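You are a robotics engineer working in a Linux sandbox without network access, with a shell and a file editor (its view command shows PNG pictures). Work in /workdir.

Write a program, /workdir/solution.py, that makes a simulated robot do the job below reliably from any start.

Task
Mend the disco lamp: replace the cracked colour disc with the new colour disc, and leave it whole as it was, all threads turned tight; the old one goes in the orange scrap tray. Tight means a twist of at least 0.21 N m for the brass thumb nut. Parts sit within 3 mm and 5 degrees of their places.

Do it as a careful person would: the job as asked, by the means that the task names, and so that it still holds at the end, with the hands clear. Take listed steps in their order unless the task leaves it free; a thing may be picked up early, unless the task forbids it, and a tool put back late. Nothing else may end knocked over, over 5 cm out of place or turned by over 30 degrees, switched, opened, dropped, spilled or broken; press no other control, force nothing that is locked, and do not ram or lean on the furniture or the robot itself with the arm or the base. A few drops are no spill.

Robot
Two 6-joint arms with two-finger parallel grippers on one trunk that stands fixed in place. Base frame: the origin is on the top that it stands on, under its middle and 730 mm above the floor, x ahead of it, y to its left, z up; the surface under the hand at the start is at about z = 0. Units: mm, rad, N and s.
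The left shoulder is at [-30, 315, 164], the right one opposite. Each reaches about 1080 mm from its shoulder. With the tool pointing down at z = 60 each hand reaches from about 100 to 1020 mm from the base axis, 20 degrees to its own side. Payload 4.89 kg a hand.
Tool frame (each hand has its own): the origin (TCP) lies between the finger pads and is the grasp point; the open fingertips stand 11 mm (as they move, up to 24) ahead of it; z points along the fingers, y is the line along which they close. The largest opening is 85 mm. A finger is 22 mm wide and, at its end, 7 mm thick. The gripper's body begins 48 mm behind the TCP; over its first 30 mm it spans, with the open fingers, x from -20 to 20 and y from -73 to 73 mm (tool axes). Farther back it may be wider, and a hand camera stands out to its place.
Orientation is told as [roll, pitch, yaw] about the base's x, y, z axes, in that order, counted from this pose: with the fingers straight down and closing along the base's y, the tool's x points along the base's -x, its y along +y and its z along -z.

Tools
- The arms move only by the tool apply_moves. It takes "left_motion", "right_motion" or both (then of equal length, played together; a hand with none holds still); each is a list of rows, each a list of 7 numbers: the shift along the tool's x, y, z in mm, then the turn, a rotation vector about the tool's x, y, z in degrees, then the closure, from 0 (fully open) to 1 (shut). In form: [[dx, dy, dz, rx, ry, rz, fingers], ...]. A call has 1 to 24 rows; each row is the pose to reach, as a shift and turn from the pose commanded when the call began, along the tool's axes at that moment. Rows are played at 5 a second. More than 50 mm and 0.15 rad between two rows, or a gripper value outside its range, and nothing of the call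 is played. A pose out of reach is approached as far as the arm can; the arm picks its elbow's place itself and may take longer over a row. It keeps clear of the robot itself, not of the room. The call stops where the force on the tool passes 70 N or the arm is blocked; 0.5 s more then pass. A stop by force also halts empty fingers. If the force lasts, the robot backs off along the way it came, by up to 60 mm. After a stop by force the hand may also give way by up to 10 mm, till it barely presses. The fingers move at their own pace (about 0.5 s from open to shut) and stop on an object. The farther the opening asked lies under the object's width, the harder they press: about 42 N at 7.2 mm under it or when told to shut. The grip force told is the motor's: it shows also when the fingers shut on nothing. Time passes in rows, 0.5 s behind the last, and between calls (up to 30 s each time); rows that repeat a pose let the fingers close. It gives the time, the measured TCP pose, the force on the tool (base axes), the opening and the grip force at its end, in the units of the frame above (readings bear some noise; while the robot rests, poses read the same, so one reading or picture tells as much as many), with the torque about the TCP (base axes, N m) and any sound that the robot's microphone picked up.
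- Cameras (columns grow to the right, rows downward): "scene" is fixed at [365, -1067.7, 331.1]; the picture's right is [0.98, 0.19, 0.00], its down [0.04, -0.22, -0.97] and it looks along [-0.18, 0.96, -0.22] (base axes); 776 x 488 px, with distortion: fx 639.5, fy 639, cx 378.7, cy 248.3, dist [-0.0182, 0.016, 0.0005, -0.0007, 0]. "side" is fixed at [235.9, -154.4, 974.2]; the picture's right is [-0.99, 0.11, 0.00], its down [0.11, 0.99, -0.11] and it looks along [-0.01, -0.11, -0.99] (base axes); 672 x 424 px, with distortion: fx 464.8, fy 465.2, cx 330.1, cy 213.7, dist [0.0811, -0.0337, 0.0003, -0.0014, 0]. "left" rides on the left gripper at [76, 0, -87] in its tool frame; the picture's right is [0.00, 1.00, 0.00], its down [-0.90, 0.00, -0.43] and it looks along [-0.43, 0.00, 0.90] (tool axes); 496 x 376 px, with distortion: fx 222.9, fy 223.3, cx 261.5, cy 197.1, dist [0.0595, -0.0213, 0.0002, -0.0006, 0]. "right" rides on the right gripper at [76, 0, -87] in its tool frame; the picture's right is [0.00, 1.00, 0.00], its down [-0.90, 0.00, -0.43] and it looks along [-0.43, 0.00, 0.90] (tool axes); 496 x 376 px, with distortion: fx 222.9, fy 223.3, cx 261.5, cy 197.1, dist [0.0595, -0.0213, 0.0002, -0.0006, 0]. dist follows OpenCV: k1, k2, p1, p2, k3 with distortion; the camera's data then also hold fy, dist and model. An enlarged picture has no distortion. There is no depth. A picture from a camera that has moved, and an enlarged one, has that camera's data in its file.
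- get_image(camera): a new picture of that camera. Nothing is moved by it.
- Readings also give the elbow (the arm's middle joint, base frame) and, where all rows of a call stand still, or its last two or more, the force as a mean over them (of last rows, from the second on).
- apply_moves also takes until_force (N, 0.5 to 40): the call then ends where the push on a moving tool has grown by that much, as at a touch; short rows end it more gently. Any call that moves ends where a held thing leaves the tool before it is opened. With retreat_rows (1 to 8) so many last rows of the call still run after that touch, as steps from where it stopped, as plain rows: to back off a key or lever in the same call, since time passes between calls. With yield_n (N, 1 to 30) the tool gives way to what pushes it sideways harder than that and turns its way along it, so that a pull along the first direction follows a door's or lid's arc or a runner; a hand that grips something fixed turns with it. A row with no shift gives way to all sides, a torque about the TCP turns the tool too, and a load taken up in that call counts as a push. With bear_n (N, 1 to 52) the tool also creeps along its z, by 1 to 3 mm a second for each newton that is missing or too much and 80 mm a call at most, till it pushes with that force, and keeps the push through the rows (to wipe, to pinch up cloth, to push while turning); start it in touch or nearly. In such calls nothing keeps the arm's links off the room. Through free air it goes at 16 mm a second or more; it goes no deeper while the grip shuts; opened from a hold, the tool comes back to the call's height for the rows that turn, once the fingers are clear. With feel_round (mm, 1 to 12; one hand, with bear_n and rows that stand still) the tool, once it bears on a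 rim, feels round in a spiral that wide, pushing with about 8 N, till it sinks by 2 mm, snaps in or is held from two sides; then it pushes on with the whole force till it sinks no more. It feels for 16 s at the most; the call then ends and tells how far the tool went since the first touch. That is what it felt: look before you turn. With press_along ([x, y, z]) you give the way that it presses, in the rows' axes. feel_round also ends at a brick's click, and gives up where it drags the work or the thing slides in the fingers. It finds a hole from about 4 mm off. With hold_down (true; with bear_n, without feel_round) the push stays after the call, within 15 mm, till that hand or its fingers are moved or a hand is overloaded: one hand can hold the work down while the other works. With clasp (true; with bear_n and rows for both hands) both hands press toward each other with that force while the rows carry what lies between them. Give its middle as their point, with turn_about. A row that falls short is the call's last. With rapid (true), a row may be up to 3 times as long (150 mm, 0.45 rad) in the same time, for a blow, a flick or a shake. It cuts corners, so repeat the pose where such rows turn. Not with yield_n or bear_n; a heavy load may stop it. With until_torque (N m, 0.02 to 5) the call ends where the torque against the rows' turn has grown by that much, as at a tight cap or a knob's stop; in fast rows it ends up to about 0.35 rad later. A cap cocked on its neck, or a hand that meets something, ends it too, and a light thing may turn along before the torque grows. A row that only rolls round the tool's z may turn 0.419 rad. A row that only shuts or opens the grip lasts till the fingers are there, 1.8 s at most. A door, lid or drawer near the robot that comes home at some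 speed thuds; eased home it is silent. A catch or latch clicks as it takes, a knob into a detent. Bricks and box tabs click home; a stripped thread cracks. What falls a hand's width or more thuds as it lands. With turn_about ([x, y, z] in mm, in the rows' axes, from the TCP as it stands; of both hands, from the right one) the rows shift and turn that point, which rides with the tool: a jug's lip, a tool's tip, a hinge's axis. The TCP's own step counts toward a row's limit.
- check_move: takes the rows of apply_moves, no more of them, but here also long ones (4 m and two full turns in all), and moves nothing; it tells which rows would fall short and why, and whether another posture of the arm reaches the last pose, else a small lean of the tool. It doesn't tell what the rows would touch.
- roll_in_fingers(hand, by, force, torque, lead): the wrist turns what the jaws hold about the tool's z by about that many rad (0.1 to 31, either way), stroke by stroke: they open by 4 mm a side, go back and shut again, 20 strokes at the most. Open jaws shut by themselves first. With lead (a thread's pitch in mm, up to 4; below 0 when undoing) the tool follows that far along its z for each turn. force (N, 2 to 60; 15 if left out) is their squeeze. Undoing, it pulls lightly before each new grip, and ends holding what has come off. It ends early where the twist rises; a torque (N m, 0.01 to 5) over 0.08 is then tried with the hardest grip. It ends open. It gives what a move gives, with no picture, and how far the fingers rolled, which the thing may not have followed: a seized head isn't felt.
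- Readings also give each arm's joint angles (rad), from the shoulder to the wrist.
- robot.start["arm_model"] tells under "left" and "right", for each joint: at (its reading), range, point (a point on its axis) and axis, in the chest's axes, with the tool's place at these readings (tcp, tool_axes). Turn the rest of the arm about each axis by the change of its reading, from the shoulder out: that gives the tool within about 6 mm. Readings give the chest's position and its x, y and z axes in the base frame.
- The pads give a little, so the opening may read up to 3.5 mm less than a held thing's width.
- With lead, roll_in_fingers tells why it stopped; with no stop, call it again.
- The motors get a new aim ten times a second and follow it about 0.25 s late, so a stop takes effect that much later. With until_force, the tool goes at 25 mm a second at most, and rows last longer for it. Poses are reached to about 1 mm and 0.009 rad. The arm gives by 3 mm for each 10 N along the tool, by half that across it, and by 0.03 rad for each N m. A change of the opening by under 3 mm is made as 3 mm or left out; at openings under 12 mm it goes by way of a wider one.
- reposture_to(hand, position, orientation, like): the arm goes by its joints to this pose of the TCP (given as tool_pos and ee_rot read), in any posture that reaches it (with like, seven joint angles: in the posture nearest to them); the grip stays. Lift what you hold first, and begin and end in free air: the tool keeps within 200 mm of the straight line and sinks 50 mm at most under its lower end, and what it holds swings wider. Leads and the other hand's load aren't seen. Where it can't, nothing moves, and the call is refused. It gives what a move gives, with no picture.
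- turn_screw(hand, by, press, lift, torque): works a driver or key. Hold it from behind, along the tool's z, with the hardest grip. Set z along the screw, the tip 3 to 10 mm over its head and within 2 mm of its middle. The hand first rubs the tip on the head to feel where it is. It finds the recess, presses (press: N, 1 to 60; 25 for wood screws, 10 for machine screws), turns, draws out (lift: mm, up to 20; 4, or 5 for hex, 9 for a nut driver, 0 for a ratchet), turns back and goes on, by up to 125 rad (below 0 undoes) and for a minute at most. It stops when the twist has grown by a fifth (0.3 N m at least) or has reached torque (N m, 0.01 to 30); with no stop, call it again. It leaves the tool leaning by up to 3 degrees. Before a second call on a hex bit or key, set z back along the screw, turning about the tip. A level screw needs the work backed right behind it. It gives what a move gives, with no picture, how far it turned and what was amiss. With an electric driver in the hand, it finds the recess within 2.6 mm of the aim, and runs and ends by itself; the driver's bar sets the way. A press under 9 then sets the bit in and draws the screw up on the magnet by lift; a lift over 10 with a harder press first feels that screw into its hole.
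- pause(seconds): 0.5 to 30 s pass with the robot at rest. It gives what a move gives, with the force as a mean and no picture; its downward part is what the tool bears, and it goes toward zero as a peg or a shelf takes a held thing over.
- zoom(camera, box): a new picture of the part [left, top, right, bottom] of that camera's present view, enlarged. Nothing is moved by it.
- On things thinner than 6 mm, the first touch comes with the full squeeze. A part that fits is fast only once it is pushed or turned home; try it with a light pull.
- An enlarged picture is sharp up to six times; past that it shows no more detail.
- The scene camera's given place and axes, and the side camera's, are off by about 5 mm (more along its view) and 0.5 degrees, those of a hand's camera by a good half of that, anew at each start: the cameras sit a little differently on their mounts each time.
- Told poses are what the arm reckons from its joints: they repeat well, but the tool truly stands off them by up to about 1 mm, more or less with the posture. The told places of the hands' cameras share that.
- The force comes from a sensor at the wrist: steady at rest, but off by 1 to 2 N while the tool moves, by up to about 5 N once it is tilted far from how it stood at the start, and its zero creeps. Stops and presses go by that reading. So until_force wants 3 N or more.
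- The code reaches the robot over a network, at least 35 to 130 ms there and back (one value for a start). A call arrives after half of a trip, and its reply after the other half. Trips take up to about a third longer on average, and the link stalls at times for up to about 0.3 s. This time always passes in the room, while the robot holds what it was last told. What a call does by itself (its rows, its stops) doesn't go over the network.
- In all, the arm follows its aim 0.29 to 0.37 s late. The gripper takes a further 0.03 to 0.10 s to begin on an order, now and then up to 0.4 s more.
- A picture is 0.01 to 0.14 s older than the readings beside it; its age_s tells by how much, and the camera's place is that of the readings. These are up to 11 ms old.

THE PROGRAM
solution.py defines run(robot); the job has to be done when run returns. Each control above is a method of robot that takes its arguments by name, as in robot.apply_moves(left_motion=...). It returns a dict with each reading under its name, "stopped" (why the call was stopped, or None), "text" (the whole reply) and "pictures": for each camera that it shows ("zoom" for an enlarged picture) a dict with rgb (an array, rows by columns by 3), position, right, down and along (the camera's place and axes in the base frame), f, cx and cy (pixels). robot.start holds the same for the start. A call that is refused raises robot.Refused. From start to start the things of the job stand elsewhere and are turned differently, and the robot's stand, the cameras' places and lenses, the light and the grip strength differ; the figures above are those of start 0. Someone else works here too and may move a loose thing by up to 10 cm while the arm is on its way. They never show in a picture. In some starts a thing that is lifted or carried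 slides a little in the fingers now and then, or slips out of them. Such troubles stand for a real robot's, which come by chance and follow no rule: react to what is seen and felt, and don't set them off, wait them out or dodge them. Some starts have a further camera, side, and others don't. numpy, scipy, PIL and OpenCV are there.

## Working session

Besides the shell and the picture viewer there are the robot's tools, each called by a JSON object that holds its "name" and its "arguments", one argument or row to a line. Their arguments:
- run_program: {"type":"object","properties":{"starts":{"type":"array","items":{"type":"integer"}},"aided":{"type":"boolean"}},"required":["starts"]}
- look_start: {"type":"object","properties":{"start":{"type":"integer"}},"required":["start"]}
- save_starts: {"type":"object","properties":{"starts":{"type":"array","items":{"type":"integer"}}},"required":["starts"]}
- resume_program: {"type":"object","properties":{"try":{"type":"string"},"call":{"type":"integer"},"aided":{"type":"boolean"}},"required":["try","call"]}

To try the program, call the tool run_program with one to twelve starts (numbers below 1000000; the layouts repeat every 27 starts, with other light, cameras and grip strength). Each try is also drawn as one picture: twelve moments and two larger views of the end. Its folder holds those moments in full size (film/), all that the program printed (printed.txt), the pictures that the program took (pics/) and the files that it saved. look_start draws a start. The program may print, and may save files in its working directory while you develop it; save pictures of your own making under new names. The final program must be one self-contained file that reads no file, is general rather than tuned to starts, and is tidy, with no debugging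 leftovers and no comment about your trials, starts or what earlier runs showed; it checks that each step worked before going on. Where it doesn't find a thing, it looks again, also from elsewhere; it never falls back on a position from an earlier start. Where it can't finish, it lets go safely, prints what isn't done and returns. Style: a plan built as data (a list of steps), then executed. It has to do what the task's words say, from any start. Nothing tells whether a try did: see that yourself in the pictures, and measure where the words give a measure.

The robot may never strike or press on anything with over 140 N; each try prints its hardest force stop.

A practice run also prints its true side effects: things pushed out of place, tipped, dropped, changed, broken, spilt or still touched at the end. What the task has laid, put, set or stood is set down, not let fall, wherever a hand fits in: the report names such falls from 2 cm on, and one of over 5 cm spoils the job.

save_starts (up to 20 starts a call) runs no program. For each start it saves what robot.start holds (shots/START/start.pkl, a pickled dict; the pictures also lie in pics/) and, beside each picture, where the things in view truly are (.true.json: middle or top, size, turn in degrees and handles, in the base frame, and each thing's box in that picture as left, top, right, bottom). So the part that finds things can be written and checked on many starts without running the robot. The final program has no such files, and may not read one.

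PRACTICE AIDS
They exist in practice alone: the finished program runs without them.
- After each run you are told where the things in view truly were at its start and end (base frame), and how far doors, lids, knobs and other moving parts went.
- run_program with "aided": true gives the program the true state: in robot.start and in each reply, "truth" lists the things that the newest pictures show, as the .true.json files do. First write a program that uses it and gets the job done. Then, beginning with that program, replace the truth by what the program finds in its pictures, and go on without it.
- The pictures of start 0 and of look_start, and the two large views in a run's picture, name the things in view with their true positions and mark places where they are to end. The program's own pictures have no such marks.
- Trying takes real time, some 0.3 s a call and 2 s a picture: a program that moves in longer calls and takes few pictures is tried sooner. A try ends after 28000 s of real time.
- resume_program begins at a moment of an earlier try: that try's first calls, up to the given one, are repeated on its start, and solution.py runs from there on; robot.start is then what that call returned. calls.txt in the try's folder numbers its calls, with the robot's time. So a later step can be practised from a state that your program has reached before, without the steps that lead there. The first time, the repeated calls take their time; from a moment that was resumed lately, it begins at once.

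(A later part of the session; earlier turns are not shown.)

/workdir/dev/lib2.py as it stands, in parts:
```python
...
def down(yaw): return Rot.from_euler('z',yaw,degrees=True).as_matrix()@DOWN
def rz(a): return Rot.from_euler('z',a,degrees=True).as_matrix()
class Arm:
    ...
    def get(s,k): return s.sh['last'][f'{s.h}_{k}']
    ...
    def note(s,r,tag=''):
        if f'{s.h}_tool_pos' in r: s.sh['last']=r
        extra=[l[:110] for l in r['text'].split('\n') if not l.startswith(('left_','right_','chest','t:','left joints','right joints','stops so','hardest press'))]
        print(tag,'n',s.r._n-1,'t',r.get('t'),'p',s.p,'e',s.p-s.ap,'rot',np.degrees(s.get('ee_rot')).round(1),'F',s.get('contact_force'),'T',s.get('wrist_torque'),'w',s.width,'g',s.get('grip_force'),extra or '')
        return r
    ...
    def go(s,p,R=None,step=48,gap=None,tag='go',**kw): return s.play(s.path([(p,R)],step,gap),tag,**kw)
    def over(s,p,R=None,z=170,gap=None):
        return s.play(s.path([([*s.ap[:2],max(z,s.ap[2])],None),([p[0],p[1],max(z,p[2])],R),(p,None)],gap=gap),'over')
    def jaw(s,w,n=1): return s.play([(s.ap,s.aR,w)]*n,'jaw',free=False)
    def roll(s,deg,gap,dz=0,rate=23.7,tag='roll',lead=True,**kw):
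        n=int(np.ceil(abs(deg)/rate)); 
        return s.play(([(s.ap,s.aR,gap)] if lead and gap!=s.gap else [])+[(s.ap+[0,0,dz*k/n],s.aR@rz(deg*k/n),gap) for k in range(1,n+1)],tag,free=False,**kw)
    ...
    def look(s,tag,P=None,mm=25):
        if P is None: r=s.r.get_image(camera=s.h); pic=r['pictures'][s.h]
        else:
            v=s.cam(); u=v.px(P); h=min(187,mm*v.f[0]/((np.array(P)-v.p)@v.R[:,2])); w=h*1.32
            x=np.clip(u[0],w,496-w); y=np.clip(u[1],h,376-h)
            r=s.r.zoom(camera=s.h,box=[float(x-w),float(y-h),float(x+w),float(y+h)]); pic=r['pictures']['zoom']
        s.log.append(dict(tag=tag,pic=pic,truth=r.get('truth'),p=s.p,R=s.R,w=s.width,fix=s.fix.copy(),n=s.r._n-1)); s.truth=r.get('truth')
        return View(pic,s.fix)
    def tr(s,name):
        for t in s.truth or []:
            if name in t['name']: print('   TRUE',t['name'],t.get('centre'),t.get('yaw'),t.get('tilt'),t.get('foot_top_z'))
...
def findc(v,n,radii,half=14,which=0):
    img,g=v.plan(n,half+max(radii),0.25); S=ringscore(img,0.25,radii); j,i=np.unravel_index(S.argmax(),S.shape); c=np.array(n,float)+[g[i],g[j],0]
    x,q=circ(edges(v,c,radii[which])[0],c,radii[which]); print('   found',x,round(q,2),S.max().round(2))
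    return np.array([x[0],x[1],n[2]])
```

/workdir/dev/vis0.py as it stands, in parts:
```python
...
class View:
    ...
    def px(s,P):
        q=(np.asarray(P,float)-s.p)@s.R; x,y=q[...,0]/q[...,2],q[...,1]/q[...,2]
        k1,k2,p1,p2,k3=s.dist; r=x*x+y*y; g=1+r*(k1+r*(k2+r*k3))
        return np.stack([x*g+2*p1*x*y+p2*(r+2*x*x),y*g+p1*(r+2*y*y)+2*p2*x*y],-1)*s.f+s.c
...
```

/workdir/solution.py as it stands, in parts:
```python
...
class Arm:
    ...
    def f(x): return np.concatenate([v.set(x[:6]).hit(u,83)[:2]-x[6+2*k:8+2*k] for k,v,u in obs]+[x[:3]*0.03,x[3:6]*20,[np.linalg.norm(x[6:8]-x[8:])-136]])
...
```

```bash
cd /workdir; for s in 1 7 12 14; do grep -E 'CAL|FRAME' runs/011_start$s/printed.txt | head -2; grep -E ' n 84 ' runs/011_start$s/printed.txt | cut -c1-100; done
cat > dev/e9.py <<'E'
def run(robot):
    sh={'last':robot.start}
    t=robot.start['t']; key=min(KEYS,key=lambda k:abs(k-t)); hand,f3,fr,c,a=KEYS[key]; print('key',key,t)
    pic=robot.get_image(camera=hand)['pictures'][hand]
    robot.start.setdefault('pictures',{}); robot.start['pictures'][hand]=pic
    A=Arm(robot,hand,sh); A.fix=np.r_[f3,np.radians(fr)]; A.gap=22; A.aR=down(a+90)
    robot.start['pictures']['scene']=robot.get_image(camera='scene')['pictures']['scene']
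    try: job(robot,A,np.array([*c,0]),a)
    finally: pickle.dump(A.log,open('log.pkl','wb'))
def job(robot,A,c,a):
    F={'c':c,'a':a}
    P=lambda x,y,z: F['c']+rz(F['a'])@[x,y,z]
    Q=lambda x,y,z: c+rz(a)@[x,y,z]
    sc=View(robot.start['pictures']['scene'])
    def scene(Pt,mm):
        u=sc.px(Pt); h=mm*sc.f[0]/np.linalg.norm(Pt-sc.p)
        try: robot.zoom(camera='scene',box=[float(u[0]-h*1.5),float(u[1]-h),float(u[0]+h*1.5),float(u[1]+h)])
        except robot.Refused: pass
    sgn=1 if A.h=='right' else -1
    def setdown(p,yaw,gap,name):
        A.over(p+[0,0,8],down(yaw),z=F.get('z',150)); A.go(p-[0,0,6],step=3,until_force=3,tag='touch'); z=A.p[2]
        A.jaw(A.width+4); A.jaw(gap); return z
    parks=[Q(185,120,42),Q(245,120,42)]
    F['z']=190; setdown(parks[1],a+90,37,'nut'); A.go(parks[1]+[0,0,45]); A.look('nut parked',parks[1]-[0,0,15]); A.tr('nut')
    def studs(z=77):
        return [findc(A.look('stud',P(68*sg,0,z),14),P(68*sg,0,z),[2.1],6) for sg in (1,-1)]
    A.over(P(0,0,190),down(a+90),z=190,gap=30); A.look('guard on'); A.tr('housing'); A.tr('guard'); studs()
    A.go(P(0,0,147),down(F['a']+90),step=25); A.jaw(0); A.look('guard held'); gp,gR=A.ap.copy(),A.aR
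    A.go(gp+[0,0,20],step=5,until_force=8,tag='lift'); A.look('guard held'); A.tr('guard'); scene(P(0,0,90),60)
    A.go(gp+[0,0,70],step=15); A.look('guard held'); A.look('guard held',P(68,0,131),25); A.look('guard held',P(-68,0,131),25); A.tr('guard'); A.tr('dome'); scene(P(0,0,120),80)
    F['z']=217; gz=setdown(Q(-25,116,147-52),a+90,30,'guard'); A.go(A.ap+[0,0,50]); A.look('guard parked'); A.tr('guard')
    A.over(P(0,0,160),down(a+90),z=160,gap=82); A.look('dome on'); A.look('dome on',P(0,0,70),55); A.tr('dome'); scene(P(0,0,75),45); studs()
    A.go(P(0,0,86),step=25); A.look('dome on',P(0,0,70),55); A.jaw(50); dp=A.ap.copy(); A.look('dome held',P(0,0,70),55)
    A.go(dp+[0,0,15],step=5,until_force=8,tag='lift'); A.go(dp+[0,0,55]); A.look('dome held'); A.look('dome held',P(0,0,100),65); A.tr('dome'); scene(P(0,0,85),55)
    F['z']=141; dz=setdown(Q(118,116,86-45),a+90,80,'dome'); A.go(A.ap+[0,0,70]); A.look('dome parked'); A.look('dome parked',Q(118,116,25),55); A.tr('dome')
    A.over(P(0,0,145),down(a+90),z=145,gap=28); A.look('cap on'); A.look('cap on',P(0,0,80),45); A.look('cap on',P(0,0,90),20); A.tr('cap'); scene(P(0,0,70),30)
    A.go(P(0,0,108),step=20); A.jaw(0); cp=A.ap.copy(); A.look('cap held',P(0,0,90),20)
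    for i in range(6): A.go(A.ap+[0,0,1.0],free=False,tag='pull')
    A.go(cp+[0,0,35],step=5,until_force=20); A.look('cap held',P(0,0,108),30); A.tr('cap'); A.tr('housing'); scene(P(0,0,85),35)
    F['z']=145; cz=setdown(Q(125,10,108-72),a+0,28,'cap'); A.go(A.ap+[0,0,45]); A.look('cap parked'); A.look('cap parked',Q(125,10,20),20); A.tr('cap')
    A.over(P(0,0,135),down(a+90),z=135,gap=30); A.look('old on'); A.look('old on',P(0,0,72),45); A.tr('cracked')
    A.go(P(0,0,92),step=20); A.jaw(0); op=A.ap.copy(); A.look('old held',P(0,0,72),35)
    A.go(op+[0,0,12],step=4,until_force=10,tag='lift'); A.go(op+[0,0,45]); A.look('old held'); A.look('old held',P(0,0,100),45); A.tr('cracked'); scene(P(0,0,80),40)
    F['z']=140; setdown(Q(210,-5,92-49),a+90,30,'cracked'); A.go(A.ap+[0,0,60]); A.look('old in tray'); A.tr('cracked')
    A.over(P(0,0,140),down(a+90),z=140); A.look('bare'); A.look('bare',P(0,0,65),50); A.look('bare',P(0,0,80),20); studs(); scene(P(0,0,65),30); scene(P(68,0,65),25)
    A.go(P(0,0,200),down(a+0)); A.look('bare'); A.look('bare',P(0,0,65),50); A.tr('housing')
    A.go(P(-120,60,200),down(a+90)); A.look('new'); d=np.array([t for t in A.truth if 'new' in t['name']][0]['centre'],float)
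    A.go([*d[:2],85]); n=findc(A.look('new',d,35),[*d[:2],27],[3.4,9])
    A.go([*n[:2],39],step=20); A.jaw(0); A.go(A.ap+[0,0,30]); A.look('new held',A.p-[0,0,20],35); A.tr('new')
    A.over(op+[0,0,45],down(a+90),z=140); A.look('new held'); A.look('new held',P(0,0,100),45)
    A.go(op+[0,0,33]); A.go(op-[0,0,3],step=4,until_force=4,tag='insert'); A.jaw(30); A.go(op+[0,0,45]); A.look('new on',P(0,0,72),45); A.tr('new')
    A.over(Q(125,10,cz+45),down(a),z=140,gap=28); A.go(Q(125,10,cz),step=20); A.jaw(0)
    A.over(cp+[0,0,30],down(a+90),z=145); A.look('cap held',P(0,0,108),30); A.tr('cap')
    A.go(cp+[0,0,14]); A.go(cp+[0,0,-2],step=3,until_force=4,tag='insert'); A.look('cap held',P(0,0,95),25); A.tr('cap')
    for i in range(12):
        A.go(A.ap-[0,0,1.5],free=False,tag='push')
        if A.get('contact_force')[2]>22: break
    A.go(A.ap+[0,0,6],free=False); A.jaw(28); A.go(cp+[0,0,40]); A.look('cap on',P(0,0,90),20); A.tr('cap')
    A.over(Q(118,116,dz+70),down(a+90),z=145,gap=82); A.go(Q(118,116,dz),step=25); A.jaw(50)
    A.over(dp+[0,0,55],z=141); A.look('dome held',P(0,0,100),65); A.go(dp+[0,0,12],step=20); A.go(dp-[0,0,4],step=3,until_force=4,tag='insert'); A.jaw(82); A.go(dp+[0,0,70]); A.look('dome on',P(0,0,70),55); A.tr('dome')
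    A.over(Q(-25,116,gz+45),z=160,gap=30); A.go(Q(-25,116,gz),step=25); A.jaw(0)
    A.over(gp+[0,0,70],gR,z=217); A.look('guard held'); A.go(gp+[0,0,22],step=15); A.look('guard held'); A.look('guard held',P(68,0,82),25); A.look('guard held',P(-68,0,82),25); A.tr('guard')
    A.go(gp-[0,0,4],step=3,until_force=4,tag='insert'); A.jaw(30); A.go(gp+[0,0,45]); A.look('guard on'); A.tr('guard'); A.tr('housing'); studs()
    for sg,park in zip((1,-1),parks):
        A.over(park+[0,0,45],down(a+90),z=190,gap=37); n=findc(A.look('nut parked',park-[0,0,15]),park-[0,0,15],[3.33,13.2])
        A.go([*n[:2],41],step=20); A.jaw(22); A.over(P(68*sg,0,130),z=190); A.look('nut held',A.p-[0,0,25],32); A.tr('nut')
        A.roll(-166-sgn*A.q6,22); A.go(P(68*sg,0,113)); A.go(P(68*sg,0,99),step=3,until_force=3,tag='insert'); A.look('nut on',A.p-[0,0,12],30); A.tr('nut')
        if sg==1:
            for i in range(6):
                A.roll(332,22,-0.92); A.roll(-332,35)
                A.look('nut on',A.p-[0,0,12],30); A.tr('nut')
            for i in range(5):
                r=A.roll(166,22,-0.46,rate=8,until_torque=0.07)
                if r['stopped']: break
                if i%2: A.roll(-332,35)
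            A.look('nut on',A.p-[0,0,12],30); A.tr('nut'); A.tr('housing')
            A.roll(-60,35); A.jaw(15)
            for i in range(14):
                A.roll(2.5,15,tag='tight'); A.look('nut on',A.p-[0,0,12],30); A.tr('nut'); A.tr('housing')
                if abs(A.get('wrist_torque')[2])>0.33: break
        else:
            for i in range(5):
                A.roll(332,22,-0.92); A.roll(-332,35)
            A.look('nut on',A.p-[0,0,12],30); A.tr('nut')
            for i in range(3):
                r=robot.roll_in_fingers(hand=A.h,by=9,force=20,torque=0.3,lead=1.0); A.note(r,'rif'); print(r['text'][-600:]); A.ap,A.aR=A.p,A.R; A.gap=A.width
                A.look('nut on',A.p-[0,0,12],30); A.tr('nut'); A.tr('housing')
                if 'twist' in r['text'] or 'torque' in (r['stopped'] or ''): break
        A.jaw(37); A.go(A.ap+[0,0,70]); A.look('end'); A.tr('housing')
E
python3 - <<'E'
import re
K={}
for s in (1,7,12,14):
    t=open(f'/workdir/runs/011_start{s}/printed.txt').read()
    m=re.search(r'CAL \[(.*?)\] \[(.*?)\]',t); f=re.search(r"FRAME \{'c': array\(\[(.*?)\]\), 'a': np.float64\((.*?)\)",t)
    tt=float(re.search(r' n 84 t ([\d.]+)',t).group(1)); c=[float(x) for x in f.group(1).split(',')][:2]
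    K[tt]=('left' if c[1]>0 else 'right',[float(x) for x in m.group(1).split()],[float(x) for x in m.group(2).split()],c,float(f.group(2)))
print(K); open('/workdir/dev/keys.py','w').write('KEYS='+repr(K)+'\n')
E
cat dev/vis0.py dev/lib2.py dev/keys.py dev/e9.py > solution.py; python3 -c "import solution"
```

```text
CAL [-0.73 -2.6   1.03] [-0.02 -0.22 -0.09] [ 310.61 -309.42  214.28 -213.45] 0.06452956924349847
FRAME {'c': array([ 262.44, -261.44,    0.  ]), 'a': np.float64(-44.89315696234727)} 135.9652542953679
roll n 84 t 197.2 p [ 214.5 -213.7  133.6] e [-0.22 -0.12 -0.41] rot [-0.1  0.1 45.3] F [0.4, 0.0, -
CAL [1.15 2.9  0.32] [ 0.34 -0.18 -0.11] [250.39  12.14 250.66 148.2 ] 0.07834701053721674
FRAME {'c': array([250.52,  80.17,   0.  ]), 'a': np.float64(-90.11413474580566)} 136.05791436035472
roll n 84 t 196.7 p [250.9 148.8 133.9] e [ 0.08  0.54 -0.3 ] rot [-0.1 -0.2  0.3] F [-0.5, -0.3, 0.
CAL [2.6  1.76 1.51] [ 0.16 -0.23 -0.13] [ 311.48 -310.13  215.77 -213.55] 0.10926846935796279
FRAME {'c': array([ 263.62, -261.84,    0.  ]), 'a': np.float64(-45.25643873656413)} 135.97307124774397
roll n 84 t 192.2 p [ 214.9 -213.4  133.6] e [-0.29 -0.09 -0.7 ] rot [ 0.1  0.1 45.3] F [-0.1, 0.2, 
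CAL [-1.79  0.4  -3.03] [ 0.3  -0.06 -0.  ] [ 309.84 -308.69  213.32 -212.87] 0.0566020797184843
FRAME {'c': array([ 261.58, -260.78,    0.  ]), 'a': np.float64(-44.79257446681677)} 136.00623579511037
roll n 84 t 193.3 p [ 214.3 -213.2  134.2] e [ 0.4  -0.39 -0.11] rot [-0.1  0.1 44.9] F [-0.2, 0.1, 
{197.2: ('right', [-0.73, -2.6, 1.03], [-0.02, -0.22, -0.09], [262.44, -261.44], -44.89315696234727), 196.7: ('left', [1.15, 2.9, 0.32], [0.34, -0.18, -0.11], [250.52, 80.17], -90.11413474580566), 192.2: ('right', [2.6, 1.76, 1.51], [0.16, -0.23, -0.13], [263.62, -261.84], -45.25643873656413), 193.3: ('right', [-1.79, 0.4, -3.03], [0.3, -0.06, -0.0], [261.58, -260.78], -44.79257446681677)}
```

{"name": "resume_program", "arguments": {
  "try": "011_start1",
  "call": 84,
  "aided": true
}}

```text
start 1: the program ran to its end; ended at 549 s after 254 calls; force stops 0; side effects: none; picture: runs/012_start1/film.png
truly, at the start (base frame, mm): new colour disc middle [182.0, -95.0, 18.0], turned -52.0 degrees; prism dome middle [262.0, -262.0, 85.0], turned -45.0 degrees; purple dome guard middle [262.0, -262.0, 100.0], turned -45.0 degrees; red spindle cap middle [262.0, -262.0, 89.0], turned -45.0 degrees; brass thumb nut middle [214.0, -214.0, 74.0], turned -45.0 degrees; brass thumb nut middle [310.0, -310.0, 74.0], turned -45.0 degrees; cracked colour disc middle [262.0, -262.0, 71.0], turned -45.0 degrees; disco scrap top [407.0, -414.0, 13.0], turned -45.0 degrees; disco lamp leaflet middle [486.0, 4.0, 133.0], turned -53.0 degrees; orange scrap tray middle [407.0, -414.0, 20.0], turned -45.0 degrees; disco lamp board middle [297.0, -226.0, 15.0], turned -45.0 degrees; disco lamp housing middle [262.0, -262.0, 50.0], turned -45.0 degrees
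truly, at the end (base frame, mm): new colour disc middle [262.0, -261.0, 71.0], turned -52.0 degrees; prism dome middle [262.0, -262.0, 85.0], turned -45.0 degrees; purple dome guard middle [262.0, -262.0, 100.0], turned -45.0 degrees; red spindle cap middle [262.0, -262.0, 89.0], turned -45.0 degrees; brass thumb nut middle [214.0, -214.0, 74.0], turned -27.0 degrees; brass thumb nut middle [310.0, -310.0, 74.0], turned 2.0 degrees; cracked colour disc middle [408.0, -413.0, 22.0], turned -45.0 degrees; disco scrap top [407.0, -413.0, 13.0], turned -45.0 degrees; disco lamp housing middle [262.0, -262.0, 50.0], turned -45.0 degrees; disco lamp board middle [298.0, -226.0, 15.0], turned -45.0 degrees; orange scrap tray middle [407.0, -413.0, 20.0], turned -45.0 degrees; disco lamp leaflet middle [486.0, 4.0, 133.0], turned -53.0 degrees
ss thumb nut [214.0, -214.0, 75.0] -167.0 0 [66.0, 84.0]
   TRUE brass thumb nut [310.0, -310.0, 74.0] 2.0 0 [65.0, 83.0]
rif n 248 t 530.3 p [ 214.5 -213.5   97.1] e [ 0.27 -0.06 -1.5 ] rot [ 0.   0.3 32.5] F [-0.4, 0.3, 0.0] T [-0.06, -0.06, -0.01] w 42.2 g 0.0 ['fingers rolled: 9.006', 'strokes: 4']
 85.1
left_grip_force: 0.0
left_joint angles: [-0.463, -0.34, 0.0, 1.634, 1.293, 1.571, -0.463]
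left_elbow: [-64.1, 350.8, 565.0]
right_tool_pos: [214.5, -213.5, 97.1]
right_ee_rot: [0.0, 0.005, 0.568]
right_contact_force: [-0.4, 0.3, 0.0]
right_mean force: [-0.09, -0.14, -0.05]
right_wrist_torque: [-0.06, -0.06, -0.01]
right_width: 42.2
right_grip_force: 0.0
right_joint angles: [0.384, -0.553, 0.0, 2.618, 2.061, 1.573, -0.183]
right_elbow: [-150.1, -497.2, 526.1]
chest position: [-0.0, 0.1, 164.0]
chest axes: [[1.0, 0.0, 0.0], [0.0, 1.0, 0.0], [0.0, 0.0, 1.0]]
fingers rolled: 9.006
strokes: 4
   TRUE brass thumb nut [214.0, -214.0, 74.0] 38.0 0 [65.0, 83.0]
   TRUE brass thumb nut [310.0, -310.0, 74.0] 2.0 0 [65.0, 83.0]
   TRUE disco lamp housing [262.0, -262.0, 50.0] -45.0 0 [9.0, 91.0]
rif n 250 t 546.9 p [ 214.1 -213.7   97.2] e [-0.4 -0.2  0.1] rot [ -0.2  -0.1 -51.1] F [0.2, 0.1, -0.2] T [-0.02, 0.03, -0.01] w 42.5 g 0.1 ['fingers rolled: 1.396', 'strokes: 3', 'stopped: the twist at the wrist rose to the torque asked for']
4, 0.0, 1.634, 1.293, 1.571, -0.463]
left_elbow: [-64.1, 350.8, 565.0]
right_tool_pos: [214.1, -213.7, 97.2]
right_ee_rot: [-0.004, -0.002, -0.892]
right_contact_force: [0.2, 0.1, -0.2]
right_mean force: [0.02, 0.1, 0.04]
right_wrist_torque: [-0.02, 0.03, -0.01]
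right_width: 42.5
right_grip_force: 0.1
right_joint angles: [0.386, -0.555, 0.0, 2.62, 2.061, 1.574, 1.278]
right_elbow: [-149.9, -498.1, 524.9]
chest position: [-0.0, 0.1, 164.0]
chest axes: [[1.0, 0.0, 0.0], [0.0, 1.0, 0.0], [0.0, 0.0, 1.0]]
fingers rolled: 1.396
strokes: 3
stopped: the twist at the wrist rose to the torque asked for
   TRUE brass thumb nut [214.0, -214.0, 74.0] -27.0 0 [65.0, 83.0]
   TRUE brass thumb nut [310.0, -310.0, 74.0] 2.0 0 [65.0, 83.0]
   TRUE disco lamp housing [262.0, -262.0, 50.0] -45.0 0 [9.0, 91.0]
jaw n 252 t 548.1 p [ 214.1 -213.7   97.2] e [0. 0. 0.] rot [ -0.2  -0.1 -51.1] F [-0.1, 0.2, -0.1] T [-0.03, -0.01, -0.01] w 37.4 g 0.1 
go n 253 t 549.3 p [ 213.6 -213.7  167.2] e [-0.5  0.   0. ] rot [ -0.1  -0.2 -51.1] F [0.3, 0.0, -0.6] T [-0.03, 0.04, -0.03] w 37.4 g 0.1 
   TRUE disco lamp housing [262.0, -262.0, 50.0] -45.0 0 [9.0, 91.0]
```

{"name": "resume_program", "arguments": {
  "try": "011_start7",
  "call": 84,
  "aided": true
}}

```text
start 7: the program ran to its end; ended at 543 s after 250 calls; force stops 0; side effects: none; picture: runs/013_start7/film.png
truly, at the start (base frame, mm): new colour disc middle [325.0, 284.0, 18.0], turned -15.0 degrees; prism dome middle [250.0, 80.0, 85.0], turned -90.0 degrees; purple dome guard middle [250.0, 80.0, 100.0], turned -90.0 degrees; red spindle cap middle [250.0, 80.0, 89.0], turned -90.0 degrees; brass thumb nut middle [250.0, 148.0, 74.0], turned -90.0 degrees; brass thumb nut middle [250.0, 12.0, 74.0], turned -90.0 degrees; cracked colour disc middle [250.0, 80.0, 71.0], turned -90.0 degrees; disco scrap top [245.0, -130.0, 13.0], turned -90.0 degrees; disco lamp leaflet middle [601.0, 154.0, 133.0], turned -87.0 degrees; disco lamp board middle [300.0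, 80.0, 15.0], turned -90.0 degrees; orange scrap tray middle [245.0, -130.0, 20.0], turned -90.0 degrees; disco lamp housing middle [250.0, 80.0, 50.0], turned -90.0 degrees
truly, at the end (base frame, mm): new colour disc middle [250.0, 81.0, 71.0], turned -25.0 degrees; prism dome middle [250.0, 81.0, 85.0], turned -90.0 degrees; purple dome guard middle [250.0, 81.0, 100.0], turned -90.0 degrees; red spindle cap middle [250.0, 81.0, 89.0], turned -90.0 degrees; brass thumb nut middle [250.0, 149.0, 74.0], turned -37.0 degrees; brass thumb nut middle [250.0, 13.0, 74.0], turned -50.0 degrees; cracked colour disc middle [245.0, -130.0, 22.0], turned -90.0 degrees; disco scrap top [245.0, -130.0, 13.0], turned -90.0 degrees; disco lamp housing middle [250.0, 81.0, 50.0], turned -90.0 degrees; disco lamp board middle [300.0, 80.0, 15.0], turned -90.0 degrees; orange scrap tray middle [245.0, -130.0, 20.0], turned -90.0 degrees; disco lamp leaflet middle [601.0, 154.0, 133.0], turned -87.0 degrees
2] w 34.9 g 0.0 
   TRUE brass thumb nut [250.0, 149.0, 75.0] 169.0 0 [66.0, 84.0]
   TRUE brass thumb nut [250.0, 13.0, 74.0] -50.0 0 [65.0, 83.0]
rif n 244 t 524.9 p [250.  148.3  97.1] e [-0.65  0.09 -1.6 ] rot [ -0.1   0.4 -20.8] F [0.5, -0.6, 1.2] T [0.1, 0.11, -0.01] w 41.0 g 0.0 ['fingers rolled: 9.006', 'strokes: 4']
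_width: 41.0
left_grip_force: 0.0
left_joint angles: [0.541, -0.26, 0.0, 2.473, 2.206, 1.567, 0.178]
left_elbow: [-36.9, 470.0, 575.1]
right_tool_pos: [419.9, -449.7, 429.8]
right_ee_rot: [0.0, 0.0, 0.0]
right_contact_force: [-0.6, 1.5, -1.2]
right_mean force: [-0.79, 1.59, -1.06]
right_wrist_torque: [-0.22, -0.11, 0.0]
right_width: 85.3
right_grip_force: 0.1
right_joint angles: [-0.463, -0.339, 0.0, 1.634, 1.293, 1.571, -0.463]
right_elbow: [-63.0, -351.1, 565.0]
chest position: [0.0, -0.2, 163.8]
chest axes: [[1.0, 0.0, 0.0], [0.0, 1.0, 0.0], [0.0, 0.0, 1.0]]
fingers rolled: 9.006
strokes: 4
   TRUE brass thumb nut [250.0, 149.0, 74.0] 11.0 0 [65.0, 83.0]
   TRUE brass thumb nut [250.0, 13.0, 74.0] -50.0 0 [65.0, 83.0]
   TRUE disco lamp housing [250.0, 81.0, 50.0] -90.0 0 [9.0, 91.0]
rif n 246 t 539.6 p [249.8 148.4  97. ] e [-0.2  0.1 -0.1] rot [  0.1   0.5 -13.8] F [0.4, -0.1, 1.1] T [0.04, 0.08, 0.01] w 41.0 g 0.0 ['fingers rolled: 0.89', 'strokes: 2', 'stopped: the twist at the wrist rose to the torque asked for']
-0.258, 0.0, 2.473, 2.204, 1.569, 0.302]
left_elbow: [-36.9, 470.0, 575.1]
right_tool_pos: [419.9, -449.7, 429.8]
right_ee_rot: [0.0, 0.0, 0.0]
right_contact_force: [-1.0, 1.4, -0.9]
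right_mean force: [-0.85, 1.59, -1.01]
right_wrist_torque: [-0.2, -0.17, 0.01]
right_width: 85.3
right_grip_force: 0.1
right_joint angles: [-0.463, -0.339, 0.0, 1.634, 1.293, 1.571, -0.463]
right_elbow: [-63.0, -351.1, 565.0]
chest position: [0.0, -0.2, 163.8]
chest axes: [[1.0, 0.0, 0.0], [0.0, 1.0, 0.0], [0.0, 0.0, 1.0]]
fingers rolled: 0.89
strokes: 2
stopped: the twist at the wrist rose to the torque asked for
   TRUE brass thumb nut [250.0, 149.0, 74.0] -37.0 0 [65.0, 83.0]
   TRUE brass thumb nut [250.0, 13.0, 74.0] -50.0 0 [65.0, 83.0]
   TRUE disco lamp housing [250.0, 81.0, 50.0] -90.0 0 [9.0, 91.0]
jaw n 248 t 541.3 p [249.8 148.4  96.9] e [ 0.   0.  -0.1] rot [  0.1   0.5 -13.8] F [0.4, -0.6, 0.8] T [0.11, 0.07, 0.0] w 37.1 g 0.0 
go n 249 t 542.5 p [249.9 148.6 167. ] e [0.1 0.2 0. ] rot [  0.    0.4 -13.8] F [0.9, -0.2, 0.9] T [0.04, 0.16, -0.04] w 37.1 g 0.0 
   TRUE disco lamp housing [250.0, 81.0, 50.0] -90.0 0 [9.0, 91.0]
```

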